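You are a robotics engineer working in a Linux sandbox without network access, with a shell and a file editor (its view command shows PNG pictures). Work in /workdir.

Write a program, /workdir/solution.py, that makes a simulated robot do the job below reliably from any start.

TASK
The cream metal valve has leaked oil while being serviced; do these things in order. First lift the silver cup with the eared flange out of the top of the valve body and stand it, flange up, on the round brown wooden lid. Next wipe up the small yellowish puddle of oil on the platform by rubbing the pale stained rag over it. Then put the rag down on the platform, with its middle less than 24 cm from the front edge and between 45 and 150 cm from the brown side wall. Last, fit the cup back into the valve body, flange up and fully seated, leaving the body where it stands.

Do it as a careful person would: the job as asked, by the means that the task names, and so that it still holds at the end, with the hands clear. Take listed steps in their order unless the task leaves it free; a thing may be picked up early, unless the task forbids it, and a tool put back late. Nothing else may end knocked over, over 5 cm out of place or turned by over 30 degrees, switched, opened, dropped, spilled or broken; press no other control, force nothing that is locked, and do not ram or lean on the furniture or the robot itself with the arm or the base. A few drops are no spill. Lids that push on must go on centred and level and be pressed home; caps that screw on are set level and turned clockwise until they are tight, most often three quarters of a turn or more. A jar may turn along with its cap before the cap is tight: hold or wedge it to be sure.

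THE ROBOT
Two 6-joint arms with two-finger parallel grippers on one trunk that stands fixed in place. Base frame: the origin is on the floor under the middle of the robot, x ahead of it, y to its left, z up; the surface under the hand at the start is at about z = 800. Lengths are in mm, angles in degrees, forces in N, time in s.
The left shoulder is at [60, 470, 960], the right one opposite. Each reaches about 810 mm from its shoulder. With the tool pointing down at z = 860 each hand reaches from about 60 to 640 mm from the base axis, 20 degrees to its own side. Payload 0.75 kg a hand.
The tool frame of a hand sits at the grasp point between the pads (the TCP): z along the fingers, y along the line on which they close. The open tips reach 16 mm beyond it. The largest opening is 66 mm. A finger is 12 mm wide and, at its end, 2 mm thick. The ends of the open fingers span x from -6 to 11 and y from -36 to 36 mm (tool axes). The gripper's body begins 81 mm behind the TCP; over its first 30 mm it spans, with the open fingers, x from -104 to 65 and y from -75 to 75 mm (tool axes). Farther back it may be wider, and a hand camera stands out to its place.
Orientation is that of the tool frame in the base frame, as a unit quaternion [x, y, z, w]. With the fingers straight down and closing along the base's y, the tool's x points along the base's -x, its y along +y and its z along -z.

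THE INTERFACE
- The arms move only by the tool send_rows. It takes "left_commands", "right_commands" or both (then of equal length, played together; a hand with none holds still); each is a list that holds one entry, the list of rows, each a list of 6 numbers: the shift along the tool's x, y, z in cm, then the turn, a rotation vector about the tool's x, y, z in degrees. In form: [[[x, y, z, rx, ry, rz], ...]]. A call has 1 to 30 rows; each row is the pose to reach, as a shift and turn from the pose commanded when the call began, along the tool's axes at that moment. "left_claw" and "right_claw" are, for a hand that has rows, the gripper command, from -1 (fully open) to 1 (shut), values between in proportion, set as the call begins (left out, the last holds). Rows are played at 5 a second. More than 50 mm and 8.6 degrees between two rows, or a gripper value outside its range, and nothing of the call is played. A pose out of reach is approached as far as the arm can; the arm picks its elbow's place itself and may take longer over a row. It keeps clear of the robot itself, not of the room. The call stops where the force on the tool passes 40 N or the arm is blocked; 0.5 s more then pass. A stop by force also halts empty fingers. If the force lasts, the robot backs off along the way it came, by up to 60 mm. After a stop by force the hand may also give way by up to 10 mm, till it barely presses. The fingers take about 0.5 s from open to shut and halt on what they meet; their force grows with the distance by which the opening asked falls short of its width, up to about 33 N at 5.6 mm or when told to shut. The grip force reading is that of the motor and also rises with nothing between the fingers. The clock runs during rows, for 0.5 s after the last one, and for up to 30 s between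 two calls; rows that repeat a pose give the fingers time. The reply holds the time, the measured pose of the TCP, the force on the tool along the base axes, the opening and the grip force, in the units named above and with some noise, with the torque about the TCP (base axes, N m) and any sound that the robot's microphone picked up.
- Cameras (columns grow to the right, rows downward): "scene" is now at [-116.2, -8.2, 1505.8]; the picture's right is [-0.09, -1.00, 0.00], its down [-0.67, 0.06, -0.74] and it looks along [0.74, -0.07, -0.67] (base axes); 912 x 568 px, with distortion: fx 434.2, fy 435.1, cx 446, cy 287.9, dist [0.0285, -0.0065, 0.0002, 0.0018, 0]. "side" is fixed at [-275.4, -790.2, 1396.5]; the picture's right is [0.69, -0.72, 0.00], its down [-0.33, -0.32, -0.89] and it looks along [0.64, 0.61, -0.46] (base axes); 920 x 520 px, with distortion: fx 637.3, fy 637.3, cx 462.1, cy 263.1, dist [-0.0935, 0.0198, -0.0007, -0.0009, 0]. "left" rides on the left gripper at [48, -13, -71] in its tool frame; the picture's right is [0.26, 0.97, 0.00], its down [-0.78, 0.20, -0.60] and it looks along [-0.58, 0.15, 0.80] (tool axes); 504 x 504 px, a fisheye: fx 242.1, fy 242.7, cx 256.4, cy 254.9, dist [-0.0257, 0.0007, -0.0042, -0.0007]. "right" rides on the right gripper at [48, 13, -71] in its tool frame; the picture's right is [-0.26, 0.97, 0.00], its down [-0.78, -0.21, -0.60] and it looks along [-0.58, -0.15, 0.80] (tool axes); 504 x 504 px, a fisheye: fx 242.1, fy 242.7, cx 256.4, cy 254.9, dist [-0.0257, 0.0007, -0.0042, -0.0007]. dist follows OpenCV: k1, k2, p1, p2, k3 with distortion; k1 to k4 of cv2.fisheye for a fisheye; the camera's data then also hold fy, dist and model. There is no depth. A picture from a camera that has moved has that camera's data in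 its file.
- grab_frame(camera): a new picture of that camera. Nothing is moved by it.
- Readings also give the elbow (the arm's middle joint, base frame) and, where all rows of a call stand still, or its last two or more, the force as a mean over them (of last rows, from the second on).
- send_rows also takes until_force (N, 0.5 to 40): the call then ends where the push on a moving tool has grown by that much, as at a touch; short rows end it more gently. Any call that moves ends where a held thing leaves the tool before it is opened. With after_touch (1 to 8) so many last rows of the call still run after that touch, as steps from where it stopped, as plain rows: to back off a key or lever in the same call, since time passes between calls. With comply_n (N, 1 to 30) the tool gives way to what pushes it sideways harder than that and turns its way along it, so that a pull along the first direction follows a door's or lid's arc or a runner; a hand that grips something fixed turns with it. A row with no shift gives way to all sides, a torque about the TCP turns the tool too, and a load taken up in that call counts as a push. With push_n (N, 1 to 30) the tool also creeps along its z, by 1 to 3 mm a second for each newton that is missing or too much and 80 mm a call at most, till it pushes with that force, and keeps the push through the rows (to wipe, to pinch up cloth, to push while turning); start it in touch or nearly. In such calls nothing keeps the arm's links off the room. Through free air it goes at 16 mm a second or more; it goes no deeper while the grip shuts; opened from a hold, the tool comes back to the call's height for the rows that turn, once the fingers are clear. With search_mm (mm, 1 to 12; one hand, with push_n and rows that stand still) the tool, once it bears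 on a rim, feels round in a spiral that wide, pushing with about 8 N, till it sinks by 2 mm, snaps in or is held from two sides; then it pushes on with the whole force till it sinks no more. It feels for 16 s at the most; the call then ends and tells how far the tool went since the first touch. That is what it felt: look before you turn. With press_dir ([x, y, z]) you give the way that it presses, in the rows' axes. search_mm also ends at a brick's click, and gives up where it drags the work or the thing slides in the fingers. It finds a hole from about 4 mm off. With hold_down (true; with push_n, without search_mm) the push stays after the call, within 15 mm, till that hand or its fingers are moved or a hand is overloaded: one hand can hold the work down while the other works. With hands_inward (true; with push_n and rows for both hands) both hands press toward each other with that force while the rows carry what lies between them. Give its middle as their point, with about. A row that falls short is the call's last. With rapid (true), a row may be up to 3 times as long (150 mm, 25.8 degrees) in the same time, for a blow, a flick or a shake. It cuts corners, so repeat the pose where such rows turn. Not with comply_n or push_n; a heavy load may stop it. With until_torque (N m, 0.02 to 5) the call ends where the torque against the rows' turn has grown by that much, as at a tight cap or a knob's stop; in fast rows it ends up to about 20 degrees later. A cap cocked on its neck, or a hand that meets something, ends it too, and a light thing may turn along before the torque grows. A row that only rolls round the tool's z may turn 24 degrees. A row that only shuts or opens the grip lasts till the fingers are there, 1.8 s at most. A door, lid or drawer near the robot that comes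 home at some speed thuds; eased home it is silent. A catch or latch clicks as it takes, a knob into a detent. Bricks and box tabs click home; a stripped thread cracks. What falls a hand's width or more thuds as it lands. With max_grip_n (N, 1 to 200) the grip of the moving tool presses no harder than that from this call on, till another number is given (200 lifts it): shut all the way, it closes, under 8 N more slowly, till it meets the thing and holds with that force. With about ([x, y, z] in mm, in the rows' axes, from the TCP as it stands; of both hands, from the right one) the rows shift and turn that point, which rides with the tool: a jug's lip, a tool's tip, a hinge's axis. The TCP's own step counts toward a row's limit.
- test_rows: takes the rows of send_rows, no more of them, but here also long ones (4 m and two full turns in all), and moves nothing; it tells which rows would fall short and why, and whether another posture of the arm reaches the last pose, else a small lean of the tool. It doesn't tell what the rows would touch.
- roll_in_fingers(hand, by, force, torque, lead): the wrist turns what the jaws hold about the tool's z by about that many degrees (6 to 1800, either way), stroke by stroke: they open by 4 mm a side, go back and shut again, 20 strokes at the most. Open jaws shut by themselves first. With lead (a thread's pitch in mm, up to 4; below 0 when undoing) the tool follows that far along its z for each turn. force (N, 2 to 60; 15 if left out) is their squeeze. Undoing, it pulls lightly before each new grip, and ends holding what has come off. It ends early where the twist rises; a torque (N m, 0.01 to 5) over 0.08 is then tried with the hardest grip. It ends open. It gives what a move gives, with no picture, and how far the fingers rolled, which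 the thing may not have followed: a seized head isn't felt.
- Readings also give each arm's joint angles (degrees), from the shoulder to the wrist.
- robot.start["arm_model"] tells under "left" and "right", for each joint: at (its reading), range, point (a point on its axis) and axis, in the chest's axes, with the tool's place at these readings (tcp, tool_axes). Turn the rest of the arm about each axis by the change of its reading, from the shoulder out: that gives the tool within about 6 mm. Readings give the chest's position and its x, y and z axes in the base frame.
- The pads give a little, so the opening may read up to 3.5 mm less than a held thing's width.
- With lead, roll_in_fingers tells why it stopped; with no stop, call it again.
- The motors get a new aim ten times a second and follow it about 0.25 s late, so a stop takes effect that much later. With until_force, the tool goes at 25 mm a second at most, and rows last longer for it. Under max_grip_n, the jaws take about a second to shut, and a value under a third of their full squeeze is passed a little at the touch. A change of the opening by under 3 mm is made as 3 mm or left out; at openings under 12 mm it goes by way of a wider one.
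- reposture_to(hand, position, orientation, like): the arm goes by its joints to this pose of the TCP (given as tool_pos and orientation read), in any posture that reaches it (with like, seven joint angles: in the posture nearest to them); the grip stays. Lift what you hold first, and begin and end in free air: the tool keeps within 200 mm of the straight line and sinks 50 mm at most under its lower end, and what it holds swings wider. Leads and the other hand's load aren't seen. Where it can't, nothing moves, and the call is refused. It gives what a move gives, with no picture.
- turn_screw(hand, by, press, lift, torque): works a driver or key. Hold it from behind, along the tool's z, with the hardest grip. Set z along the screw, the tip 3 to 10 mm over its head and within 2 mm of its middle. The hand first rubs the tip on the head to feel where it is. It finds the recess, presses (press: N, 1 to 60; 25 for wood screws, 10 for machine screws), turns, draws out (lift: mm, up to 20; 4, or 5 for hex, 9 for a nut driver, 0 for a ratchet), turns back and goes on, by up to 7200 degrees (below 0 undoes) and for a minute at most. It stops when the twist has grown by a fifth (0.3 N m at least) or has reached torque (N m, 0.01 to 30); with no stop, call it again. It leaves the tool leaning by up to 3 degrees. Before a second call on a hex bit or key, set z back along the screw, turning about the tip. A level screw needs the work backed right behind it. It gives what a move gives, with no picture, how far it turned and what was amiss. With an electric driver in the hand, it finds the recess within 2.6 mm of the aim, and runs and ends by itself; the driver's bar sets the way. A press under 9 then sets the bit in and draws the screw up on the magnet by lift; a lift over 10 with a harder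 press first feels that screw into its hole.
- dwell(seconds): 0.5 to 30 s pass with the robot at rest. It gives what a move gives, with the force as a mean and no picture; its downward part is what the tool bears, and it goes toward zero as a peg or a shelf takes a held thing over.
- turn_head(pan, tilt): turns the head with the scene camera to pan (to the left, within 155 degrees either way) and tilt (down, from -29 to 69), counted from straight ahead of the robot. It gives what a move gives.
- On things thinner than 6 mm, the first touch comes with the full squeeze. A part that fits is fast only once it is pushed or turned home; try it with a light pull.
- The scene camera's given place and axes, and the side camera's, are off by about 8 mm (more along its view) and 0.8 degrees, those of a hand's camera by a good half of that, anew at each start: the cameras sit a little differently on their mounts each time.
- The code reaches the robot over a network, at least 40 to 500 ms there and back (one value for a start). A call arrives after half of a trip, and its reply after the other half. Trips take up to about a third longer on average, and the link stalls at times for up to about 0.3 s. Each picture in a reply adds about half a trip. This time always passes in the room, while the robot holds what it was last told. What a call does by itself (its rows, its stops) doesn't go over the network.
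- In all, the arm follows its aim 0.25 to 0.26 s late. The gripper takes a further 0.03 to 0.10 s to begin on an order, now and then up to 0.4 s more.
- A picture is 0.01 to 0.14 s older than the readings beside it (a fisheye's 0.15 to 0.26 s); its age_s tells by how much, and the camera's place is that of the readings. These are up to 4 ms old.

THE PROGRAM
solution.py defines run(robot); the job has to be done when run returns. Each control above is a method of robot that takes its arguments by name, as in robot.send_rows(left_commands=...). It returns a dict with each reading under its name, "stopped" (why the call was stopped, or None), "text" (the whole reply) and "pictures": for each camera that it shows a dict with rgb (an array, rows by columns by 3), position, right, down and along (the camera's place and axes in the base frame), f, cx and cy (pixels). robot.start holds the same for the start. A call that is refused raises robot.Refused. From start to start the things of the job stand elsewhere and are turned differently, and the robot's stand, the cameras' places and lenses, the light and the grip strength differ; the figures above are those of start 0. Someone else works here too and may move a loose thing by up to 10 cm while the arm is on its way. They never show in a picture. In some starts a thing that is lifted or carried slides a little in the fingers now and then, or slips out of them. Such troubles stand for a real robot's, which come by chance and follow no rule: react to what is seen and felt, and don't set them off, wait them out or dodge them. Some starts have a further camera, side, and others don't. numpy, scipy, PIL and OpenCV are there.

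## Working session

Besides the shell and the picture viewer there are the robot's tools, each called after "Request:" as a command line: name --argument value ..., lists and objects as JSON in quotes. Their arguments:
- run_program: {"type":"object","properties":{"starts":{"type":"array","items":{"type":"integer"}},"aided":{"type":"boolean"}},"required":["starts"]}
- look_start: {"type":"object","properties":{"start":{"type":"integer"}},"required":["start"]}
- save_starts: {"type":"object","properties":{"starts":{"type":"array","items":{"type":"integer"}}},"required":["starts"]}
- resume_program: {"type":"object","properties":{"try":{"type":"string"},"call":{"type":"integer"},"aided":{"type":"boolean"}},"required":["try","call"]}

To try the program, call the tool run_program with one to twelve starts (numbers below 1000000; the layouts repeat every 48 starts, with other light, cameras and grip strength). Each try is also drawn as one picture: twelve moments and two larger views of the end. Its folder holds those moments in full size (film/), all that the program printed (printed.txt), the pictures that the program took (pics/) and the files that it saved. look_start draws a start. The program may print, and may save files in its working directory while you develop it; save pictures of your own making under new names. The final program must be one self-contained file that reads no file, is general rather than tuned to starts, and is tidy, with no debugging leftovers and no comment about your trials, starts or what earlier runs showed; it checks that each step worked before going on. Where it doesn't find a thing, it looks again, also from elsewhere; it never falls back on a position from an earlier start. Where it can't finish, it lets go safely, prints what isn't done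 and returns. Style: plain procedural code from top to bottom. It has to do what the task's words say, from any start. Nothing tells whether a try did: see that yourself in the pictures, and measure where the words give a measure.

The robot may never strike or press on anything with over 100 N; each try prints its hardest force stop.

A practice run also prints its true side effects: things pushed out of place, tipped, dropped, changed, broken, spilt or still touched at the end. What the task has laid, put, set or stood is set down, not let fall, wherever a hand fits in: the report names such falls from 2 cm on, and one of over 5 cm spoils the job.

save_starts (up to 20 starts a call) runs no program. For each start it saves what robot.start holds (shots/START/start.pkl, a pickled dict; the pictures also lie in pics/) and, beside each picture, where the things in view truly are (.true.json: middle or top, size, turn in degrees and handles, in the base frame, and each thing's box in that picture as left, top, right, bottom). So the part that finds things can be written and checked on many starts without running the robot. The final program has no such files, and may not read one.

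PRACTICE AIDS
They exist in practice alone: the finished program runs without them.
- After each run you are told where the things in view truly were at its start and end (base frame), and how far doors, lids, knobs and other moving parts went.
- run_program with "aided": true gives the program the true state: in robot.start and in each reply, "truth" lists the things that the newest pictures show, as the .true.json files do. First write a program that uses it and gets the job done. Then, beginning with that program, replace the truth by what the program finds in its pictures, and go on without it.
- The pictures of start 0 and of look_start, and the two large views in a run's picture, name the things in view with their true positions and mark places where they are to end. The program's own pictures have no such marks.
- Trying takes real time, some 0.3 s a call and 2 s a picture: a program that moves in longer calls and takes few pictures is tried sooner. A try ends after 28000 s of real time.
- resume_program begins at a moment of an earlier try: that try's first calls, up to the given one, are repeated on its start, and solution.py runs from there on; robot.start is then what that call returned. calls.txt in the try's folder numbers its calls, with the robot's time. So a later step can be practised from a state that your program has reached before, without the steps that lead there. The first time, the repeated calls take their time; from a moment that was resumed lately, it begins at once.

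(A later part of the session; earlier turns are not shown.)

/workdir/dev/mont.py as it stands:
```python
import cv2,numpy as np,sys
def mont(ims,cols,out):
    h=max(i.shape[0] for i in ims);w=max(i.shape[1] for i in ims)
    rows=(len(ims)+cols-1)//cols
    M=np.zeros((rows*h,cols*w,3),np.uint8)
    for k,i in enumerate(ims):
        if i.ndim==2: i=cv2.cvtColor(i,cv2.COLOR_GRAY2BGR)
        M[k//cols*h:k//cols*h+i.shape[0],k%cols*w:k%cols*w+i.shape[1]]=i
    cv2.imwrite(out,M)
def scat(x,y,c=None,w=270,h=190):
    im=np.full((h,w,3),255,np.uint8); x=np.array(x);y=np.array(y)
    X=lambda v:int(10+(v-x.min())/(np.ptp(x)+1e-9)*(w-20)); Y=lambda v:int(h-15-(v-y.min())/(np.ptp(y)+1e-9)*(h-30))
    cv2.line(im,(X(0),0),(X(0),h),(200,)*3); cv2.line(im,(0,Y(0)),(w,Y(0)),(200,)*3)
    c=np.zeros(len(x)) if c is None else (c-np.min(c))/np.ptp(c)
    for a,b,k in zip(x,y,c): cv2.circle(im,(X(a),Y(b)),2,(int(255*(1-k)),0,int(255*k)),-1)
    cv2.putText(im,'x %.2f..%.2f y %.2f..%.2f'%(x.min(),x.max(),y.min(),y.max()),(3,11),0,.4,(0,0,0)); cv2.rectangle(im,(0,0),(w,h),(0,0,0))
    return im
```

Request:
run_program --starts '[96,97,98,99,100,101,102,103,105,107,108,113]'

```text
start 96: the program ran to its end; ended at 407 s after 215 calls; force stops 0; side effects: none; picture: runs/030_start96/film.png
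truly, at the start (base frame, mm): flanged cup middle [284.0, 60.0, 905.0], turned -114.0 degrees; wooden lid middle [361.0, 291.0, 819.0], turned 85.0 degrees; wiping rag middle [579.0, -228.0, 806.0], its own corners [[458.0, -143.0, 801.0], [508.0, -322.0, 801.0], [663.0, -364.0, 801.0], [610.0, -90.0, 801.0]], 78% lying open; platform front strip top [340.0, -100.0, 800.0], turned -90.0 degrees; valve body seat top [291.0, 58.0, 877.0], turned -102.0 degrees; valve body middle [284.0, 61.0, 841.0], turned -102.0 degrees
truly, at the end (base frame, mm): flanged cup middle [284.0, 61.0, 905.0], turned -114.0 degrees; wooden lid middle [361.0, 291.0, 819.0], turned 85.0 degrees; wiping rag middle [361.0, -373.0, 812.0], its own corners [[423.0, -389.0, 800.0], [364.0, -372.0, 800.0], [391.0, -317.0, 801.0], [320.0, -381.0, 801.0]], 21% lying open; platform front strip top [340.0, -100.0, 800.0], turned -90.0 degrees; valve body seat top [290.0, 59.0, 877.0], turned -103.0 degrees; degreaser spray trigger middle [527.0, -716.0, 1025.0], turned to -0.0 degrees (shut 0.0, open 20.0); wire brush middle [515.0, -550.0, 820.0], turned -86.0 degrees; flake of brake lining middle [548.0, 396.0, 801.0], turned -82.0 degrees; degreaser spray middle [540.0, -750.0, 935.0], turned -70.0 degrees; plaster chip middle [576.0, 349.0, 802.0], turned -60.0 degrees; pale cotton waste middle [616.0, 474.0, 825.0]; nut middle [614.0, -565.0, 818.0], turned -50.0 degrees
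truly, parts that move: degreaser spray trigger turns from 0 (shut) to 20 (open) degrees: -0 at the start, -0 to -0 on the way, -0 at the end
All done.

start 97: the program ran to its end; ended at 415 s after 208 calls; force stops 0; side effects: none; picture: runs/030_start97/film.png
truly, at the start (base frame, mm): flanged cup middle [397.0, 42.0, 905.0], turned 40.0 degrees; wooden lid middle [434.0, 235.0, 819.0], turned -166.0 degrees; wiping rag middle [579.0, -278.0, 806.0], its own corners [[458.0, -194.0, 801.0], [508.0, -372.0, 801.0], [663.0, -414.0, 801.0], [610.0, -140.0, 801.0]], 78% lying open; platform front strip top [340.0, -150.0, 800.0], turned -90.0 degrees; valve body seat top [391.0, 47.0, 877.0], turned 52.0 degrees; valve body middle [396.0, 41.0, 841.0], turned 52.0 degrees
truly, at the end (base frame, mm): flanged cup middle [396.0, 41.0, 905.0], turned 40.0 degrees; wooden lid middle [434.0, 235.0, 819.0], turned -166.0 degrees; wiping rag middle [349.0, -430.0, 813.0], its own corners [[372.0, -502.0, 801.0], [348.0, -435.0, 803.0], [379.0, -376.0, 801.0], [366.0, -451.0, 800.0]], 18% lying open; platform front strip top [340.0, -150.0, 800.0], turned -90.0 degrees; valve body seat top [391.0, 47.0, 877.0], turned 52.0 degrees; degreaser spray trigger middle [527.0, -766.0, 1025.0], turned to -0.0 degrees (shut 0.0, open 20.0); wire brush middle [515.0, -600.0, 820.0], turned -86.0 degrees; flake of brake lining middle [548.0, 345.0, 801.0], turned -82.0 degrees; pale cotton waste middle [616.0, 424.0, 825.0]; plaster chip middle [576.0, 299.0, 802.0], turned -60.0 degrees; nut middle [614.0, -615.0, 818.0], turned -50.0 degrees
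truly, parts that move: degreaser spray trigger turns from 0 (shut) to 20 (open) degrees: -0 at the start, -0 to -0 on the way, -0 at the end
All done.

start 98: the program ran to its end; ended at 466 s after 208 calls; force stops 0; side effects: none; picture: runs/030_start98/film.png
truly, at the start (base frame, mm): flanged cup middle [316.0, 144.0, 905.0], turned -104.0 degrees; wooden lid middle [373.0, 322.0, 819.0], turned 143.0 degrees; wiping rag middle [579.0, -278.0, 806.0], its own corners [[458.0, -194.0, 801.0], [508.0, -372.0, 801.0], [663.0, -414.0, 801.0], [610.0, -140.0, 801.0]], 78% lying open; platform front strip top [340.0, -150.0, 800.0], turned -90.0 degrees; valve body seat top [324.0, 143.0, 877.0], turned -92.0 degrees; valve body middle [316.0, 144.0, 841.0], turned -92.0 degrees
truly, at the end (base frame, mm): flanged cup middle [319.0, 144.0, 905.0], turned -104.0 degrees; wooden lid middle [373.0, 322.0, 819.0], turned 143.0 degrees; wiping rag middle [358.0, -414.0, 812.0], its own corners [[374.0, -479.0, 801.0], [397.0, -397.0, 813.0], [389.0, -367.0, 807.0], [337.0, -406.0, 801.0]], 22% lying open; platform front strip top [340.0, -150.0, 800.0], turned -90.0 degrees; valve body seat top [324.0, 143.0, 877.0], turned -92.0 degrees; degreaser spray trigger middle [527.0, -766.0, 1025.0], turned to -0.0 degrees (shut 0.0, open 20.0); wire brush middle [515.0, -600.0, 820.0], turned -86.0 degrees; valve body middle [316.0, 145.0, 841.0], turned -92.0 degrees; flake of brake lining middle [548.0, 345.0, 801.0], turned -82.0 degrees; pale cotton waste middle [616.0, 424.0, 825.0]; plaster chip middle [576.0, 299.0, 802.0], turned -60.0 degrees; nut middle [614.0, -615.0, 818.0], turned -50.0 degrees; degreaser spray middle [540.0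, -800.0, 935.0], turned -70.0 degrees
truly, parts that move: degreaser spray trigger turns from 0 (shut) to 20 (open) degrees: -0 at the start, -0 to -0 on the way, -0 at the end
All done.

start 99: the program ran to its end; ended at 423 s after 211 calls; force stops 0; side effects: none; picture: runs/030_start99/film.png
truly, at the start (base frame, mm): flanged cup middle [389.0, -17.0, 905.0], turned 1.0 degrees; wooden lid middle [459.0, 219.0, 819.0], turned -128.0 degrees; wiping rag middle [579.0, -278.0, 806.0], its own corners [[458.0, -194.0, 801.0], [508.0, -372.0, 801.0], [663.0, -414.0, 801.0], [610.0, -140.0, 801.0]], 78% lying open; platform front strip top [340.0, -150.0, 800.0], turned -90.0 degrees; valve body seat top [388.0, -9.0, 877.0], turned 13.0 degrees; valve body middle [389.0, -17.0, 841.0], turned 13.0 degrees
truly, at the end (base frame, mm): flanged cup middle [390.0, -17.0, 905.0], turned 1.0 degrees; wooden lid middle [459.0, 219.0, 819.0], turned -128.0 degrees; wiping rag middle [348.0, -420.0, 812.0], its own corners [[357.0, -500.0, 801.0], [362.0, -417.0, 804.0], [387.0, -385.0, 800.0], [338.0, -425.0, 800.0]], 20% lying open; platform front strip top [340.0, -150.0, 800.0], turned -90.0 degrees; valve body seat top [388.0, -9.0, 877.0], turned 12.0 degrees; degreaser spray trigger middle [527.0, -766.0, 1025.0], turned to -0.0 degrees (shut 0.0, open 20.0); wire brush middle [515.0, -600.0, 820.0], turned -86.0 degrees; flake of brake lining middle [548.0, 345.0, 801.0], turned -82.0 degrees; pale cotton waste middle [616.0, 424.0, 825.0]; nut middle [614.0, -615.0, 818.0], turned -50.0 degrees
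truly, parts that move: degreaser spray trigger turns from 0 (shut) to 20 (open) degrees: -0 at the start, -0 to -0 on the way, -0 at the end
All done.

start 100: the program ran to its end; ended at 508 s after 222 calls; force stops 0; side effects: none; picture: runs/030_start100/film.png
truly, at the start (base frame, mm): flanged cup middle [376.0, 45.0, 905.0], turned 133.0 degrees; wooden lid middle [306.0, 256.0, 819.0], turned -173.0 degrees; wiping rag middle [579.0, -278.0, 806.0], its own corners [[458.0, -193.0, 801.0], [508.0, -372.0, 801.0], [663.0, -414.0, 801.0], [610.0, -140.0, 801.0]], 78% lying open; platform front strip top [340.0, -150.0, 800.0], turned -90.0 degrees; valve body seat top [371.0, 39.0, 877.0], turned 145.0 degrees; valve body middle [376.0, 45.0, 841.0], turned 145.0 degrees
truly, at the end (base frame, mm): flanged cup middle [377.0, 44.0, 905.0], turned 133.0 degrees; wooden lid middle [306.0, 256.0, 819.0], turned -172.0 degrees; wiping rag middle [339.0, -434.0, 812.0], its own corners [[319.0, -520.0, 801.0], [378.0, -453.0, 803.0], [364.0, -393.0, 804.0], [349.0, -446.0, 800.0]], 24% lying open; platform front strip top [340.0, -150.0, 800.0], turned -90.0 degrees; valve body seat top [371.0, 39.0, 877.0], turned 144.0 degrees; degreaser spray trigger middle [527.0, -766.0, 1025.0], turned to -0.0 degrees (shut 0.0, open 20.0); wire brush middle [515.0, -600.0, 820.0], turned -86.0 degrees; flake of brake lining middle [548.0, 346.0, 801.0], turned -82.0 degrees; pale cotton waste middle [616.0, 424.0, 825.0]; plaster chip middle [576.0, 299.0, 802.0], turned -60.0 degrees
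truly, parts that move: degreaser spray trigger turns from 0 (shut) to 20 (open) degrees: -0 at the start, -0 to -0 on the way, -0 at the end
All done.

start 101: the program ran to its end; ended at 498 s after 252 calls; force stops 0; side effects: none; picture: runs/030_start101/film.png
truly, at the start (base frame, mm): flanged cup middle [439.0, 132.0, 905.0], turned 26.0 degrees; wooden lid middle [279.0, 137.0, 819.0], turned 89.0 degrees; wiping rag middle [579.0, -228.0, 806.0], its own corners [[458.0, -143.0, 801.0], [508.0, -322.0, 801.0], [663.0, -364.0, 801.0], [610.0, -90.0, 801.0]], 78% lying open; platform front strip top [340.0, -100.0, 800.0], turned -90.0 degrees; valve body seat top [434.0, 138.0, 877.0], turned 38.0 degrees; valve body middle [438.0, 132.0, 841.0], turned 38.0 degrees
truly, at the end (base frame, mm): flanged cup middle [438.0, 132.0, 905.0], turned 36.0 degrees; wooden lid middle [279.0, 139.0, 819.0], turned 94.0 degrees; wiping rag middle [342.0, -372.0, 813.0], its own corners [[294.0, -401.0, 801.0], [345.0, -406.0, 801.0], [380.0, -321.0, 809.0], [330.0, -365.0, 800.0]], 24% lying open; platform front strip top [340.0, -100.0, 800.0], turned -90.0 degrees; valve body seat top [434.0, 138.0, 877.0], turned 39.0 degrees; degreaser spray trigger middle [527.0, -716.0, 1025.0], turned to -0.0 degrees (shut 0.0, open 20.0); wire brush middle [515.0, -550.0, 820.0], turned -86.0 degrees; flake of brake lining middle [548.0, 396.0, 801.0], turned -82.0 degrees; plaster chip middle [576.0, 349.0, 802.0], turned -60.0 degrees; valve body middle [438.0, 132.0, 841.0], turned 39.0 degrees; pale cotton waste middle [616.0, 474.0, 825.0]; degreaser spray middle [540.0, -750.0, 935.0], turned -70.0 degrees; nut middle [614.0, -565.0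, 818.0], turned -50.0 degrees
truly, parts that move: degreaser spray trigger turns from 0 (shut) to 20 (open) degrees: -0 at the start, -0 to -0 on the way, -0 at the end
The cup isn't between the fingers.
All done.

start 102: the program ran to its end; ended at 432 s after 206 calls; force stops 0; side effects: none; picture: runs/030_start102/film.png
truly, at the start (base frame, mm): flanged cup middle [399.0, -35.0, 905.0], turned 161.0 degrees; wooden lid middle [282.0, 118.0, 819.0], turned 92.0 degrees; wiping rag middle [579.0, -278.0, 806.0], its own corners [[458.0, -194.0, 801.0], [508.0, -372.0, 801.0], [663.0, -414.0, 801.0], [610.0, -140.0, 801.0]], 78% lying open; platform front strip top [340.0, -150.0, 800.0], turned -90.0 degrees; valve body seat top [397.0, -42.0, 877.0], turned 173.0 degrees; valve body middle [399.0, -35.0, 841.0], turned 173.0 degrees
truly, at the end (base frame, mm): flanged cup middle [399.0, -34.0, 905.0], turned 161.0 degrees; wooden lid middle [282.0, 118.0, 819.0], turned 92.0 degrees; wiping rag middle [338.0, -436.0, 811.0], its own corners [[259.0, -505.0, 801.0], [379.0, -435.0, 800.0], [381.0, -394.0, 806.0], [361.0, -430.0, 801.0]], 27% lying open; platform front strip top [340.0, -150.0, 800.0], turned -90.0 degrees; valve body seat top [397.0, -42.0, 877.0], turned 173.0 degrees; wire brush middle [515.0, -600.0, 820.0], turned -86.0 degrees; flake of brake lining middle [548.0, 345.0, 801.0], turned -82.0 degrees; pale cotton waste middle [616.0, 424.0, 825.0]; nut middle [614.0, -615.0, 818.0], turned -50.0 degrees; degreaser spray middle [540.0, -800.0, 935.0], turned -70.0 degrees
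truly, parts that move: degreaser spray trigger turns from 0 (shut) to 20 (open) degrees: -0 at the start, -0 to -0 on the way, -0 at the end
All done.

start 103: the program ran to its end; ended at 450 s after 206 calls; force stops 0; side effects: none; picture: runs/030_start103/film.png
truly, at the start (base frame, mm): flanged cup middle [366.0, 108.0, 905.0], turned -167.0 degrees; wooden lid middle [334.0, 279.0, 819.0], turned 9.0 degrees; wiping rag middle [579.0, -278.0, 806.0], its own corners [[458.0, -193.0, 801.0], [508.0, -372.0, 801.0], [663.0, -414.0, 801.0], [610.0, -140.0, 801.0]], 78% lying open; platform front strip top [340.0, -150.0, 800.0], turned -90.0 degrees; valve body seat top [369.0, 101.0, 877.0], turned -155.0 degrees; valve body middle [366.0, 108.0, 841.0], turned -155.0 degrees
truly, at the end (base frame, mm): flanged cup middle [367.0, 107.0, 905.0], turned -167.0 degrees; wooden lid middle [334.0, 279.0, 819.0], turned 9.0 degrees; wiping rag middle [354.0, -431.0, 809.0], its own corners [[345.0, -492.0, 801.0], [346.0, -440.0, 804.0], [380.0, -377.0, 800.0], [257.0, -469.0, 803.0]], 32% lying open; platform front strip top [340.0, -150.0, 800.0], turned -90.0 degrees; valve body seat top [369.0, 101.0, 877.0], turned -155.0 degrees; degreaser spray trigger middle [527.0, -766.0, 1025.0], turned to -0.0 degrees (shut 0.0, open 20.0); wire brush middle [515.0, -600.0, 820.0], turned -86.0 degrees; flake of brake lining middle [548.0, 346.0, 801.0], turned -82.0 degrees; pale cotton waste middle [616.0, 424.0, 825.0]; valve body middle [366.0, 109.0, 841.0], turned -155.0 degrees; plaster chip middle [576.0, 299.0, 802.0], turned -60.0 degrees; nut middle [614.0, -615.0, 818.0], turned -50.0 degrees; degreaser spray middle [540.0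, -800.0, 935.0], turned -70.0 degrees
truly, parts that move: degreaser spray trigger turns from 0 (shut) to 20 (open) degrees: -0 at the start, -0 to -0 on the way, -0 at the end
All done.

start 105: the program ran to its end; ended at 472 s after 220 calls; force stops 0; side effects: none; picture: runs/030_start105/film.png
truly, at the start (base frame, mm): flanged cup middle [407.0, -29.0, 905.0], turned 142.0 degrees; wooden lid middle [407.0, 229.0, 819.0], turned 114.0 degrees; wiping rag middle [579.0, -328.0, 806.0], its own corners [[458.0, -243.0, 801.0], [508.0, -422.0, 801.0], [663.0, -464.0, 801.0], [610.0, -190.0, 801.0]], 78% lying open; platform front strip top [340.0, -200.0, 800.0], turned -90.0 degrees; valve body seat top [403.0, -36.0, 877.0], turned 154.0 degrees; valve body middle [408.0, -30.0, 841.0], turned 154.0 degrees
truly, at the end (base frame, mm): flanged cup middle [405.0, -26.0, 905.0], turned 143.0 degrees; wooden lid middle [407.0, 229.0, 819.0], turned 115.0 degrees; wiping rag middle [329.0, -477.0, 813.0], its own corners [[300.0, -594.0, 801.0], [369.0, -469.0, 805.0], [390.0, -422.0, 802.0], [339.0, -486.0, 801.0]], 25% lying open; platform front strip top [340.0, -200.0, 800.0], turned -90.0 degrees; valve body seat top [402.0, -33.0, 877.0], turned 154.0 degrees; wire brush middle [515.0, -650.0, 820.0], turned -86.0 degrees; flake of brake lining middle [548.0, 296.0, 801.0], turned -82.0 degrees; degreaser spray trigger middle [527.0, -816.0, 1025.0], turned to -0.0 degrees (shut 0.0, open 20.0); pale cotton waste middle [616.0, 374.0, 825.0]; plaster chip middle [576.0, 249.0, 802.0], turned -60.0 degrees
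truly, parts that move: degreaser spray trigger turns from 0 (shut) to 20 (open) degrees: -0 at the start, -0 to -0 on the way, -0 at the end
All done.

start 107: the program ran to its end; ended at 478 s after 214 calls; force stops 0; side effects: none; picture: runs/030_start107/film.png
truly, at the start (base frame, mm): flanged cup middle [323.0, -22.0, 905.0], turned 122.0 degrees; wooden lid middle [350.0, 205.0, 819.0], turned -143.0 degrees; wiping rag middle [579.0, -328.0, 806.0], its own corners [[458.0, -243.0, 801.0], [508.0, -422.0, 801.0], [663.0, -464.0, 801.0], [610.0, -190.0, 801.0]], 78% lying open; platform front strip top [340.0, -200.0, 800.0], turned -90.0 degrees; valve body seat top [317.0, -27.0, 877.0], turned 134.0 degrees; valve body middle [323.0, -23.0, 841.0], turned 134.0 degrees
truly, at the end (base frame, mm): flanged cup middle [324.0, -22.0, 905.0], turned 122.0 degrees; wooden lid middle [350.0, 205.0, 819.0], turned -143.0 degrees; wiping rag middle [359.0, -476.0, 813.0], its own corners [[368.0, -538.0, 801.0], [384.0, -486.0, 804.0], [353.0, -421.0, 800.0], [334.0, -496.0, 800.0]], 22% lying open; platform front strip top [340.0, -200.0, 800.0], turned -90.0 degrees; valve body seat top [317.0, -26.0, 877.0], turned 134.0 degrees; wire brush middle [515.0, -650.0, 820.0], turned -86.0 degrees; degreaser spray trigger middle [527.0, -816.0, 1025.0], turned to -0.0 degrees (shut 0.0, open 20.0); flake of brake lining middle [548.0, 296.0, 801.0], turned -82.0 degrees; pale cotton waste middle [616.0, 374.0, 825.0]
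truly, parts that move: degreaser spray trigger turns from 0 (shut) to 20 (open) degrees: -0 at the start, -0 to -0 on the way, -0 at the end
All done.

start 108: the program ran to its end; ended at 439 s after 212 calls; force stops 0; side effects: none; picture: runs/030_start108/film.png
truly, at the start (base frame, mm): flanged cup middle [450.0, -1.0, 905.0], turned 153.0 degrees; wooden lid middle [318.0, 394.0, 819.0], turned 57.0 degrees; wiping rag middle [579.0, -228.0, 806.0], its own corners [[458.0, -143.0, 801.0], [508.0, -322.0, 801.0], [663.0, -364.0, 801.0], [610.0, -90.0, 801.0]], 78% lying open; platform front strip top [340.0, -100.0, 800.0], turned -90.0 degrees; valve body seat top [448.0, -9.0, 877.0], turned 165.0 degrees; valve body middle [451.0, -1.0, 841.0], turned 165.0 degrees
truly, at the end (base frame, mm): flanged cup middle [446.0, -3.0, 905.0], turned 153.0 degrees; wooden lid middle [318.0, 394.0, 819.0], turned 57.0 degrees; wiping rag middle [337.0, -386.0, 812.0], its own corners [[306.0, -382.0, 802.0], [336.0, -413.0, 804.0], [393.0, -366.0, 800.0], [345.0, -381.0, 800.0]], 21% lying open; platform front strip top [340.0, -100.0, 800.0], turned -90.0 degrees; valve body seat top [445.0, -9.0, 877.0], turned 164.0 degrees; degreaser spray trigger middle [527.0, -716.0, 1025.0], turned to -0.0 degrees (shut 0.0, open 20.0); wire brush middle [515.0, -550.0, 820.0], turned -86.0 degrees; flake of brake lining middle [548.0, 396.0, 801.0], turned -82.0 degrees; pale cotton waste middle [616.0, 474.0, 825.0]; degreaser spray middle [540.0, -750.0, 935.0], turned -70.0 degrees; nut middle [614.0, -565.0, 818.0], turned -50.0 degrees
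truly, parts that move: degreaser spray trigger turns from 0 (shut) to 20 (open) degrees: -0 at the start, -0 to -0 on the way, -0 at the end
All done.

start 113: the program ran to its end; ended at 578 s after 245 calls; force stops 0; side effects: none; picture: runs/030_start113/film.png
truly, at the start (base frame, mm): flanged cup middle [474.0, -31.0, 905.0], turned 88.0 degrees; wooden lid middle [328.0, 342.0, 819.0], turned 97.0 degrees; wiping rag middle [579.0, -278.0, 806.0], its own corners [[458.0, -194.0, 801.0], [508.0, -372.0, 801.0], [663.0, -414.0, 801.0], [610.0, -140.0, 801.0]], 78% lying open; platform front strip top [340.0, -150.0, 800.0], turned -90.0 degrees; valve body seat top [466.0, -31.0, 877.0], turned 100.0 degrees; valve body middle [474.0, -31.0, 841.0], turned 100.0 degrees; stone mortar middle [719.0, 690.0, 859.0], turned -90.0 degrees; pale cotton waste middle [616.0, 424.0, 825.0]; flake of brake lining middle [548.0, 345.0, 801.0], turned -82.0 degrees
truly, at the end (base frame, mm): flanged cup middle [475.0, -30.0, 905.0], turned 93.0 degrees; wooden lid middle [328.0, 342.0, 819.0], turned 97.0 degrees; wiping rag middle [350.0, -430.0, 813.0], its own corners [[273.0, -437.0, 801.0], [349.0, -442.0, 801.0], [397.0, -396.0, 800.0], [322.0, -433.0, 811.0]], 21% lying open; platform front strip top [340.0, -150.0, 800.0], turned -90.0 degrees; valve body seat top [469.0, -31.0, 877.0], turned 104.0 degrees; degreaser spray trigger middle [527.0, -766.0, 1025.0], turned to -0.0 degrees (shut 0.0, open 20.0); wire brush middle [515.0, -600.0, 820.0], turned -86.0 degrees; flake of brake lining middle [548.0, 345.0, 801.0], turned -82.0 degrees; pale cotton waste middle [616.0, 424.0, 825.0]; nut middle [614.0, -615.0, 818.0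], turned -50.0 degrees
truly, parts that move: degreaser spray trigger turns from 0 (shut) to 20 (open) degrees: -0 at the start, -0 to -0 on the way, -0 at the end
All done.
```

```bash
cd /workdir/dev; ls ../runs/030_start96 ../runs/030_start96/film; ls ../runs/030_start96/pics | tr '\n' ' ' | cut -c1-900; echo; head -c 600 $(ls ../runs/030_start96/pics/*right.json | tail -1); echo; sed -n 1,4p ../runs/030_start96/calls.txt | cut -c1-200
```

```text
../runs/030_start96:
calls.txt
film
film.png
pics
printed.txt
solution.py

../runs/030_start96/film:
00_0s.png
01_22s.png
02_52s.png
03_84s.png
04_107s.png
05_111s.png
06_149s.png
07_180s.png
08_207s.png
09_265s.png
10_346s.png
11_407s.png
000_left.json 000_left.png 000_right.json 000_right.png 000_scene.json 000_scene.png 000_side.json 000_side.png 005_left.json 005_left.png 009_left.json 009_left.png 014_right.json 014_right.png 018_right.json 018_right.png 020_scene.json 020_scene.png 024_right.json 024_right.png 028_right.json 028_right.png 033_right.json 033_right.png 037_right.json 037_right.png 044_left.json 044_left.png 048_left.json 048_left.png 053_left.json 053_left.png 057_left.json 057_left.png 063_scene.json 063_scene.png 065_scene.json 065_scene.png 067_scene.json 067_scene.png 069_scene.json 069_scene.png 070_scene.json 070_scene.png 076_left.json 076_left.png 081_left.json 081_left.png 085_left.json 085_left.png 094_left.json 094_left.png 099_left.json 099_left.png 104_scene.json 104_scene.png 108_left.json 108_left.png 125_left.json 125_left.png 128_scene.json 128_scene.png 131_right.json 131_right.png 13

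{"position": [349.8, -143.5, 1080.2], "right": [-0.5214, 0.853, 0.0214], "down": [0.6644, 0.39, 0.6376], "along": [0.5355, 0.3466, -0.7701], "f": 242.1, "cx": 256.4, "cy": 254.9, "fy": 242.7, "dist": [-0.0257, 0.0007, -0.0042, -0.0007], "model": "fisheye", "age_s": 0.223}
1 5.9 s send_rows
2 7.3 s send_rows
3 8.4 s dwell
4 8.5 s grab_frame
```

```bash
cd /workdir; cmp solution.py dev/final_v1.py && echo same; wc -l solution.py; ls runs | grep '^030'; ls runs/030_start96 runs/030_start96/film; ls runs/030_start96/pics/*.png | xargs -n1 basename | tr '\n' ' '; cat dev/lib.py | head -120
```

```text
same
1580 solution.py
030_start100
030_start101
030_start102
030_start103
030_start105
030_start107
030_start108
030_start113
030_start96
030_start97
030_start98
030_start99
runs/030_start96:
calls.txt
film
film.png
pics
printed.txt
solution.py

runs/030_start96/film:
00_0s.png
01_22s.png
02_52s.png
03_84s.png
04_107s.png
05_111s.png
06_149s.png
07_180s.png
08_207s.png
09_265s.png
10_346s.png
11_407s.png
000_left.png 000_right.png 000_scene.png 000_side.png 005_left.png 009_left.png 014_right.png 018_right.png 020_scene.png 024_right.png 028_right.png 033_right.png 037_right.png 044_left.png 048_left.png 053_left.png 057_left.png 063_scene.png 065_scene.png 067_scene.png 069_scene.png 070_scene.png 076_left.png 081_left.png 085_left.png 094_left.png 099_left.png 104_scene.png 108_left.png 125_left.png 128_scene.png 131_right.png 134_scene.png 137_scene.png 141_right.png 187_right.png 191_scene.png 197_left.png 201_left.png 206_left.png 213_left.png 217_left.png 222_left.png 230_left.png 246_left.png import glob,pickle,json,types,time
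exec(''.join(open(f).read() for f in sorted(glob.glob('/workdir/dev/p[0-9]_*.py'))))
from mont import mont,scat
np.set_printoptions(suppress=True,linewidth=200,precision=2)
def L(run,n): return pickle.load(open(f'/workdir/runs/{run}/{n}.pkl','rb'))
def shot(s):
    d=pickle.load(open(f'/workdir/shots/{s}/start.pkl','rb')); T={}
    for f in glob.glob(f'/workdir/shots/{s}/pics/*.true.json'):
        for t in json.load(open(f))['things']: T[t['name']]=t
    return new_bot(types.SimpleNamespace(start=d)),d,T
def draw(p,edges,pose,size=400,pad=1.25,im=None,mask=True):
    pts,tg=edges(apply(np.linalg.inv(pose),p['pose'][:3,3]),p); sg=[1]*len(pts); uv=project(p,apply(pose,pts))
    c=(uv.max(0)+uv.min(0))/2; r=(uv.max(0)-uv.min(0)).max()/2*pad; s=size/(2*r)
    M=np.array([[s,0,size/2-s*c[0]],[0,s,size/2-s*c[1]]]); src=p['rgb'][:,:,::-1].copy()
    if mask: src[p['free']==0]=src[p['free']==0]//2+np.array([60,0,0],np.uint8)
    im=cv2.warpAffine(src,M,(size,size),flags=cv2.INTER_CUBIC)
    for u,g in zip(uv@M[:,:2].T+M[:,2],sg): cv2.circle(im,(int(round(u[0])),int(round(u[1]))),1,(0,0,255) if g else (0,255,0),-1)
    return im
def label(im,t): cv2.putText(im,t,(4,16),0,.5,(0,255,255),1); return im
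def snaps(run,tag=None):
    out=[]
    for f in sorted(glob.glob(f'/workdir/runs/{run}/s[0-9]*.pkl')):
        d=pickle.load(open(f,'rb'))
        if tag is None or d['tag'].startswith(tag):
            d['bot'].setdefault('drift',np.zeros(3)); p=prepare(d['bot'],d['camera'],d['shot']); p.update(tag=d['tag'],truth=d['truth'],bot=d['bot'],camera=d['camera'],n=int(f[-7:-4])); out.append(p)
    return out
def tcup(T):
    R=seated_rotation((T['flanged cup']['yaw']+wrap(T['valve body']['yaw']-12-T['flanged cup']['yaw'])/2)); return make_pose(np.array(T['valve body seat']['top'])+55.5*R[:,2],R)
def findcup(p,pose):
    x,y=pose[:2,3]
    c=[k for z in (-20,-10,0,10,20) for k in search_outline(p,cup_edges,[turn([0,0,a])@pose[:3,:3] for a in range(-10,11,5)],pose[2,3]+z,(x-30,x+30,y-30,y+30),1)]
    return max((fit_outline([p],cup_edges,k,[20,20,20,5,5,10],(10,6,4,3,2,2)) for k in c),key=lambda x:x[1])
def rect(p,pose,half=70,s=6,z=0):
    g=(np.arange(2*half*s)-half*s)/s; X,Y=np.meshgrid(g,-g)
    uv=project(p,apply(pose,np.stack([X,Y,z+0*X],-1))).astype(np.float32)
    im=cv2.remap(p['rgb'][:,:,::-1],uv,None,cv2.INTER_CUBIC)
    for a in range(-half,half,10):
        for b in range(-half,half,10): cv2.circle(im,(half*s+s*a,half*s-s*b),1 if a and b else 2,(0,0,255) if a and b else (255,0,0),-1)
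    return im
def tbody(T,h=8):
    R=turn([0,0,T['valve body seat']['yaw']])@turn([7,0,0]); return make_pose(np.array(T['valve body seat']['top'])+h*R[:,2],R)
def topim(p,box=(200,720,-560,460),z=800,cell=1.,grid=50):
    global CELL
    CELL=cell; f,fr=top_view(p,p['rgb'][:,:,::-1],z,box); CELL=2.; f[~fr]*=.3; im=np.ascontiguousarray(f[::-1,::-1].astype(np.uint8))
    if grid:
        for x in range(0,1000,grid):
            for y in range(-1000,1000,grid): cv2.circle(im,(int((box[3]-y)/cell),int((box[1]-x)/cell)),2 if x%100==0 and y%100==0 else 1,(0,0,255) if y else (255,0,0),-1)
    return im
def seated_rotation(yaw): return resting_body(yaw + 12) @ turn([0, 0, -12])
def log(*a): print(*a)
```

```bash
cd /workdir; cat runs/030_start96/pics/187_right.json; echo; cat runs/030_start96/printed.txt; sed -n '1,400p' solution.py
```

```text
{"position": [349.8, -143.5, 1080.2], "right": [-0.5214, 0.853, 0.0214], "down": [0.6644, 0.39, 0.6376], "along": [0.5355, 0.3466, -0.7701], "f": 242.1, "cx": 256.4, "cy": 254.9, "fy": 242.7, "dist": [-0.0257, 0.0007, -0.0042, -0.0007], "model": "fisheye", "age_s": 0.223}
All done.
"""Service the valve: cup onto the lid, wipe up the oil, lay the rag down, cup back into the body.

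Lengths are in mm and angles in degrees. A pose is a 4 x 4 matrix in the base frame.
"""
import contextlib
import functools

import cv2
import numpy as np
from scipy import ndimage, optimize
from scipy.spatial.transform import Rotation

HANDS = ("left", "right")
UP = np.array([0.0, 0.0, 1.0])

# The arms: the readings that are real joints, how far each joint's command has to lead it
# before it moves, and how far the command lies off it under the arm's own weight.
JOINTS = [0, 1, 3, 4, 5, 6]
JOINT_PLAY = np.array([0.15, 1.05, 0.36, 0.12, 0.2, 0.18])
JOINT_SAG = np.array([0.0, -1.2, -0.4, 0.0, 0.3, 0.0])
MAX_OPENING, RIM_OPENING, SPIGOT_OPENING = 66.0, 36.0, 58.0
TRAVEL_Z = 1010.0
EASY_REACH = 645.0  # from the shoulder, seen from above
PARKING = {"left": (300.0, 440.0, 1090.0), "right": (300.0, -480.0, 1100.0)}
TIP = np.array([3.0, 0.0, 16.0])  # the middle of the fingertips in the tool frame

# The room.
PLATFORM_Z = 800.0
WORK_AREA, FALL_AREA = (240, 720, -620, 560), (200, 760, -340, 720)  # x from, x to, y from, y to
CELL = 2.0  # the grid of pictures that are laid flat

# The things. The cup's frame is in the middle of its flange's top, with the two legs toward -y.
# The body's frame is in the mouth of its socket, with the threaded stub toward -y.
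FLANGE_HALF = [(7.0, 48.5), (11.9, 45.3), (16.4, 40.3), (23.0, 36.0), (29.5, 31.0), (34.6, 25.5), (49.8, 24.0),
               (63.8, 4.2), (63.6, -0.3), (50.4, -17.8), (51.4, -54.0), (37.2, -55.0), (34.4, -23.8), (29.0, -29.2),
               (22.5, -34.4), (15.5, -38.0), (8.0, -40.3), (0.0, -41.1)]
CUP_HEIGHT, WALL_HEIGHT, FLANGE_HEIGHT, SEAT_DEPTH = 56.0, 45.8, 7.7, 8.5
WALL_RADIUS, SPIGOT_RADIUS, MOUTH_RADIUS, BORE_RADIUS, BORE_DEPTH = 34.6, 21.0, 35.5, 32.0, 28.0
WALL_GRIPS = [(90, 27.5), (52, 14.5), (129, 14.0), (-90, 15.5), (-104, 15.5), (-76, 15.5)]  # bearing, tilt of the tool
FLANGE_GRIPS = [(90, 39.0), (-38, 55.0), (-142, 55.0), (5, 46.0), (175, 46.0)]  # bearing, radius of the fingertips
HINGES = [(60, 45.6), (120, 45.6), (-90, 55.0)]  # bearing and distance of the edges on which the cup can lie
BODY_HEIGHT, BODY_LEAN, SOCKET_RADIUS = 85.0, 7.0, 23.0
LID_RADIUS, LID_HEIGHT = 65.0, 38.0


class Trouble(Exception):
    """A step can't be finished."""


class Mishap(Exception):
    """An attempt has failed, and another can be made."""


# ---------------------------------------------------------------- poses

def make_pose(position=(0, 0, 0), rotation=np.eye(3)):
    pose = np.eye(4)
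    pose[:3, :3] = rotation
    pose[:3, 3] = position
    return pose


def turn(vector):
    return Rotation.from_rotvec(np.asarray(vector, float), degrees=True).as_matrix()


def spin_by(angle):
    return make_pose(rotation=turn([0, 0, angle]))


def turn_vector(rotation):
    return Rotation.from_matrix(rotation).as_rotvec(degrees=True)


def apply(pose, points):
    return np.asarray(points, float) @ pose[:3, :3].T + pose[:3, 3]


def shifted(pose, shift):
    return make_pose(pose[:3, 3] + shift, pose[:3, :3])


def backed(tool, distance):
    return shifted(tool, -distance * tool[:3, 2])


def nudged(pose, step):
    """The pose after a shift and a turn about its own origin, both along the base axes."""
    return make_pose(pose[:3, 3] + step[:3], turn(step[3:]) @ pose[:3, :3])


def difference(start, goal):
    """The step that nudges start into goal."""
    return np.r_[goal[:3, 3] - start[:3, 3], turn_vector(goal[:3, :3] @ start[:3, :3].T)]


def length(vector):
    return np.linalg.norm(vector, axis=-1)


def unit(vector):
    return vector / np.maximum(length(vector), 1e-9)[..., None]


def wrap(angle):
    return (angle + 180.0) % 360.0 - 180.0


def angle_between(a, b):
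    return np.degrees(np.arccos(np.clip(np.dot(a, b), -1.0, 1.0)))


def yaw_of(pose):
    return np.degrees(np.arctan2(pose[1, 0], pose[0, 0]))


# ---------------------------------------------------------------- the arms

def new_bot(robot):
    """Everything that is known about the robot."""
    return {"robot": robot, "read": robot.start, "arms": robot.start["arm_model"],
            "chest": np.array(robot.start["chest position"], float), "drift": np.zeros(3),
            "bias": {hand: np.zeros(6) for hand in HANDS},
            "slack": {hand: np.zeros(6) for hand in HANDS},
            "shut": {hand: False for hand in HANDS},
            "mount": {hand: np.eye(4) for hand in HANDS},
            "hand": "left",  # the hand that deals with the cup
            "held": None,  # the cup's pose in that hand
            "failed_grips": []}


def forward(bot, hand, angles):
    """The tool's pose at these joint angles, and its change per degree of each joint."""
    model = bot["arms"][hand]
    link = make_pose(bot["chest"])
    axes, points = [], []
    for joint, angle in zip(JOINTS, angles):
        axis, point = unit(np.array(model["axis"][joint])), np.array(model["point"][joint])
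        axes.append(link[:3, :3] @ axis)
        points.append(apply(link, point))
        rotation = turn(axis * (angle - model["at"][joint]))
        link = link @ make_pose(point - rotation @ point, rotation)
    pose = link @ make_pose(model["tcp"], turn(turn_vector(np.array(model["tool_axes"]).T)))
    axes = np.array(axes)
    return pose, np.vstack([np.radians(np.cross(axes, pose[:3, 3] - points)).T, axes.T])


def solve_joints(bot, hand, goal, angles):
    """The joint angles near the given ones that bring the tool to goal, or as near as they can."""
    scale = np.array([1, 1, 1, 4, 4, 4.0])
    for _ in range(40):
        pose, jacobian = forward(bot, hand, angles)
        miss = difference(pose, goal) * scale
        if length(miss) < 0.02:
            break
        jacobian = jacobian * scale[:, None]
        step = np.linalg.solve(jacobian.T @ jacobian + 0.01 * np.eye(6), jacobian.T @ miss)
        angles = angles + step * min(1.0, 15.0 / np.abs(step).max())
    return angles


def read_pose(bot, hand):
    read = bot["read"]
    return make_pose(read[hand + "_tool_pos"], Rotation.from_quat(read[hand + "_orientation"]).as_matrix())


def joint_angles(bot, hand):
    """The true joint angles: the readings, sharpened by the finer reading of the tool's place, and the joints' bias."""
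    angles = np.array(bot["read"][hand + "_joint angles"], float)[JOINTS]
    pose, jacobian = forward(bot, hand, angles)
    miss = difference(pose, read_pose(bot, hand))
    return angles + np.linalg.solve(jacobian.T @ jacobian + 8.0 * np.eye(6), jacobian.T @ miss) + bot["bias"][hand]


def tool_pose(bot, hand):
    return forward(bot, hand, joint_angles(bot, hand))[0]


def follow(bot, hand, path, rest=1, **options):
    """Play a list of joint angles, leading each joint by its play in the way that it has to go."""
    start = joint_angles(bot, hand)
    lead = bot["slack"][hand]
    offset = JOINT_SAG - bot["bias"][hand]
    back = np.linalg.inv(forward(bot, hand, start + offset + lead)[0])
    track = np.vstack([start, path])
    rows = []
    for index in range(1, len(track)):
        ahead = track[min(index + 2, len(track) - 1)] - track[index - 1]
        urge = np.clip((np.abs(ahead) - 0.05) / 0.35, 0.0, 1.0)
        lead = lead + urge * (np.sign(ahead) * JOINT_PLAY - lead)
        row = back @ forward(bot, hand, track[index] + offset + lead)[0]
        rows.append([float(value) for value in np.r_[row[:3, 3] / 10.0, turn_vector(row[:3, :3])]])
    bot["read"] = bot["robot"].send_rows(**{hand + "_commands": [rows + rows[-1:] * rest]}, **options)
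    reached = joint_angles(bot, hand)
    moved = np.clip((np.abs(reached - start) - 0.08) / 0.15, 0.0, 1.0)
    way = np.sign(np.where(np.abs(reached - start) > 1.0, lead, reached - start))
    stuck = np.clip(lead + track[-1] - reached, -JOINT_PLAY, JOINT_PLAY)
    bot["slack"][hand] = stuck + moved * (way * JOINT_PLAY - stuck)
    if bot["read"]["stopped"]:
        bot["slack"][hand] = np.clip(-JOINT_SAG, -JOINT_PLAY, JOINT_PLAY)
    return bot["read"]["stopped"]


def posture(bot, hand, goal):
    """The joint angles for goal with the elbow up, and their margin to the ranges' ends, a straight elbow or wrist.

    The last joint keeps further off its ends, so that no small correction makes it swing the long way round.
    """
    model = bot["arms"][hand]
    way = goal[:3, 3] - 200.0 * goal[:3, 2] - shoulder(bot, hand)
    waist = np.degrees(np.arctan2(way[1], way[0])) * model["axis"][0][2]
    angles = np.array([waist, 20.0, 80.0, 0.0, 80.0, 0.0])
    angles[5] = wrap(yaw_of(goal) - yaw_of(forward(bot, hand, angles)[0]))
    angles = wrap(solve_joints(bot, hand, goal, angles))
    low, high = np.array(model["range"], float)[JOINTS].T
    miss = length(difference(forward(bot, hand, angles)[0], goal))
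    margin = min(*(angles - low), *(high - angles), 0.45 * (angles[2] - 22.0), angles[4] - 10.0,
                 155.0 - abs(angles[5]))
    return angles, -miss if miss > 1.0 else float(margin)


def shoulder(bot, hand):
    return bot["chest"] + bot["arms"][hand]["point"][1]


def stretch(bot, hand, place):
    return length((place - shoulder(bot, hand))[:2])


def straight_path(bot, hand, goal, speed):
    """The joint angles, row by row, that take the tool to goal in a straight line with a soft start and end."""
    start, first = tool_pose(bot, hand), joint_angles(bot, hand)
    swing, shift = posture(bot, hand, goal)[0] - first, goal[:3, 3] - start[:3, 3]
    count = int(np.ceil(max(2.0, 5.0 * length(shift) / speed, (abs(swing[0]) + length(swing[3:])) / 4.5)))
    shares = np.arange(1, count + 1) / count
    path = []
    for share in shares - 0.5 * np.sin(2 * np.pi * shares) / (2 * np.pi):
        angles = first + swing * share
        pose = make_pose(start[:3, 3] + shift * share, forward(bot, hand, angles)[0][:3, :3])
        path.append(solve_joints(bot, hand, pose, angles))
    return path


def move(bot, hand, goal, speed=150.0, rest=1):
    """Go to goal. Returns why it was stopped, or None.

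    With the elbow nearly straight, the joints' friction alone can read as a force that stops the arm; then it goes on.
    """
    for _ in range(3):
        path, stopped = straight_path(bot, hand, goal, speed), None
        while path and not stopped:
            stopped, path = follow(bot, hand, path[:27], rest if len(path) <= 27 else 0), path[27:]
        if not stopped or joint_angles(bot, hand)[2] > 70.0:
            break
        speed = min(speed, 40.0)
    return stopped


def settle(bot, hand, goal, tolerance, speed):
    """Go to goal and correct until the readings agree with it."""
    for _ in range(3):
        miss = difference(tool_pose(bot, hand), goal)
        if length(miss[:2]) < tolerance and abs(miss[2]) < 1.5 * tolerance and length(miss[3:]) < tolerance:
            break
        move(bot, hand, goal, speed)


def press_down(bot, hand, force):
    """Let the hand creep down until it bears on something, for 15 mm or so at most."""
    start = tool_pose(bot, hand)
    down = [float(value) for value in -start[2, :3]]
    gone = 0.0
    for count in range(4):
        bot["read"] = bot["robot"].send_rows(**{hand + "_commands": [[[0.0] * 6] * 5]}, push_n=force, press_dir=down)
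        before, gone = gone, start[2, 3] - tool_pose(bot, hand)[2, 3]
        if count > 0 and gone - before < 0.6 or gone > 15.0:
            break


def set_opening(bot, hand, opening):
    claw = 1.0 - 2.0 * opening / MAX_OPENING
    bot["read"] = bot["robot"].send_rows(**{hand + "_commands": [[[0.0] * 6] * 3], hand + "_claw": float(claw)})
    bot["shut"][hand] = opening == 0.0


def holds(bot, hand):
    return bot["shut"][hand] and bot["read"][hand + "_opening"] > 1.0


# ---------------------------------------------------------------- cameras

def project(picture, points):
    """The pixels at which points of the base frame appear."""
    local = (np.asarray(points, float) - picture["pose"][:3, 3]) @ picture["pose"][:3, :3]
    x, y, z = local[..., 0], local[..., 1], local[..., 2]
    k = picture["dist"]
    if picture["model"] == "fisheye":
        radius = np.hypot(x, y) + 1e-9
        angle = np.minimum(np.arctan2(radius, z), 1.5)
        square = angle ** 2
        gain = angle * (1 + square * (k[0] + square * (k[1] + square * (k[2] + square * k[3])))) / radius
        a, b = x * gain, y * gain
    else:
        z = np.maximum(z, 0.45 * np.hypot(x, y) + 1e-6)
        x, y = x / z, y / z
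        square = x * x + y * y
        gain = 1 + square * (k[0] + square * (k[1] + square * k[4]))
        a = x * gain + 2 * k[2] * x * y + k[3] * (square + 2 * x * x)
        b = y * gain + 2 * k[3] * x * y + k[2] * (square + 2 * y * y)
    return np.stack([picture["f"] * a + picture["cx"], picture["fy"] * b + picture["cy"]], axis=-1)


def sample(image, pixels, order=1):
    return ndimage.map_coordinates(image, [pixels[..., 1], pixels[..., 0]], order=order, mode="nearest")


def share_in_view(picture, points):
    return sample(picture["free"], project(picture, points), order=0).mean()


def finger_edges(opening):
    """Points and directions along the fingers' outlines as a hand camera sees them, in the tool frame."""
    points, tangents = [], []
    for side in (-1, 1):
        for start, end, count in (((17.8, 21.8, -30), (9.0, 3.1, 13.7), 20), ((6.0, 0, 16), (0.2, 0, 16), 8),
                                  ((-2.2, 0.3, 13.4), (-25.1, 6.6, -50), 25)):
            line = (np.linspace(start, end, count) + [0, opening / 2, 0]) * [1, side, 1]
            points.append(line)
            tangents.append(np.tile(side * unit(line[-1] - line[0]), (count, 1)))
    return np.vstack(points), np.vstack(tangents)


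def open_view(picture, tool, opening):
    """The pixels of a hand camera that show the room rather than the gripper or the lens's black border."""
    free = np.zeros(picture["grey"].shape, np.uint8)
    cv2.circle(free, (int(picture["cx"]), int(picture["cy"])), int(0.99 * picture["f"]), 1, -1)
    tip = [(8.5, 0, 16), (-1.3, 0, 16), (8.5, 2.2, 16), (-1.3, 2.2, 16)]
    knee = [(18, 4.5, -30), (-18, 4.5, -30), (18, 22, -30), (-18, 22, -30)]
    root = [(27, 5, -42), (27, 28, -42), (-27, 6, -52), (-27, 28, -52), (20, 8, -66), (20, 30, -66)]
    base = [(-24, 8, -80), (-24, 34, -80), (20, 8, -80), (20, 34, -80)]
    for side in (-1, 1):
        for corners in (tip + knee, knee + root, root + base):
            corners = (np.array(corners) + [0, opening / 2, 0]) * [1, side, 1]
            between = np.linspace(corners[:, None], corners[None, :], 5).reshape(-1, 3)
            pixels = np.round(project(picture, apply(tool, between))).astype(np.int32)
            cv2.fillConvexPoly(free, cv2.convexHull(pixels), 0)
    rail = np.vstack([np.linspace((-18, -150, -76), (-18, 150, -76), 20),
                      np.linspace((-18, 150, -130), (-18, -150, -130), 20)])
    cv2.fillPoly(free, [np.round(project(picture, apply(tool, rail))).astype(np.int32)], 0)
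    return cv2.erode(free, np.ones((5, 5), np.uint8))


def prepare(bot, camera, shot):
    """A picture with its camera's corrected pose, a smoothed grey image and a mask of the usable pixels."""
    picture = {"fy": shot["f"], "dist": np.zeros(5), "model": "radial", **shot}
    axes = np.column_stack([shot["right"], shot["down"], shot["along"]])
    picture["pose"] = make_pose(shot["position"], turn(turn_vector(axes)))
    picture["grey"] = ndimage.gaussian_filter(np.sqrt(shot["rgb"].mean(axis=2)), 0.7)
    picture["free"] = np.ones(picture["grey"].shape, np.uint8)
    if camera in HANDS:
        tool = picture["tool"] = tool_pose(bot, camera)
        picture["opening"] = bot["read"][camera + "_opening"]
        picture["pose"] = tool @ bot["mount"][camera] @ np.linalg.inv(read_pose(bot, camera)) @ picture["pose"]
        picture["motors"] = joint_angles(bot, camera) - bot["bias"][camera]
        picture["free"] = open_view(picture, tool, picture["opening"])
    else:
        picture["pose"] = shifted(picture["pose"], bot["drift"])
    picture["free"][[0, -1], :] = 0
    picture["free"][:, [0, -1]] = 0
    return picture


def look(bot, camera):
    if camera in HANDS:
        bot["read"] = bot["robot"].dwell(seconds=0.5)
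    return prepare(bot, camera, bot["robot"].grab_frame(camera=camera)["pictures"][camera])


# ---------------------------------------------------------------- fitting outlines to pictures

def outline_in_picture(picture, pose, points, tangents):
    """The pixels of an outline and their normals, which point to the outline's bright side."""
    pixels = project(picture, apply(pose, points))
    along = unit(project(picture, apply(pose, points + 0.1 * tangents)) - pixels)
    return pixels, np.stack([-along[..., 1], along[..., 0]], axis=-1)


def nearest_edges(picture, pixels, normals, reach):
    """For each pixel the offset along its normal to the best edge within reach, and that edge's strength."""
    steps = np.arange(-reach - 1.5, reach + 1.51, 0.5)
    places = pixels[:, None] + normals[:, None] * steps[None, :, None]
    grey = sample(picture["grey"], places)
    rise = (grey[:, 4:] - grey[:, :-4]) * sample(picture["free"], places[:, 2:-2], order=0)
    rise = np.maximum(rise, -picture.get("reversed_weight", 0.0) * rise)
    before, here, after = rise[:, :-2], rise[:, 1:-1], rise[:, 2:]
    steps = steps[3:-3]
    peaks = np.where((here >= before) & (here >= after), np.maximum(here, 0), 0)
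    best = np.argmax(np.sqrt(peaks) * (1 - 0.5 * (steps / reach) ** 2), axis=1)
    pick = (np.arange(len(best)), best)
    fine = (after[pick] - before[pick]) / np.maximum(4 * here[pick] - 2 * before[pick] - 2 * after[pick], 1e-6)
```

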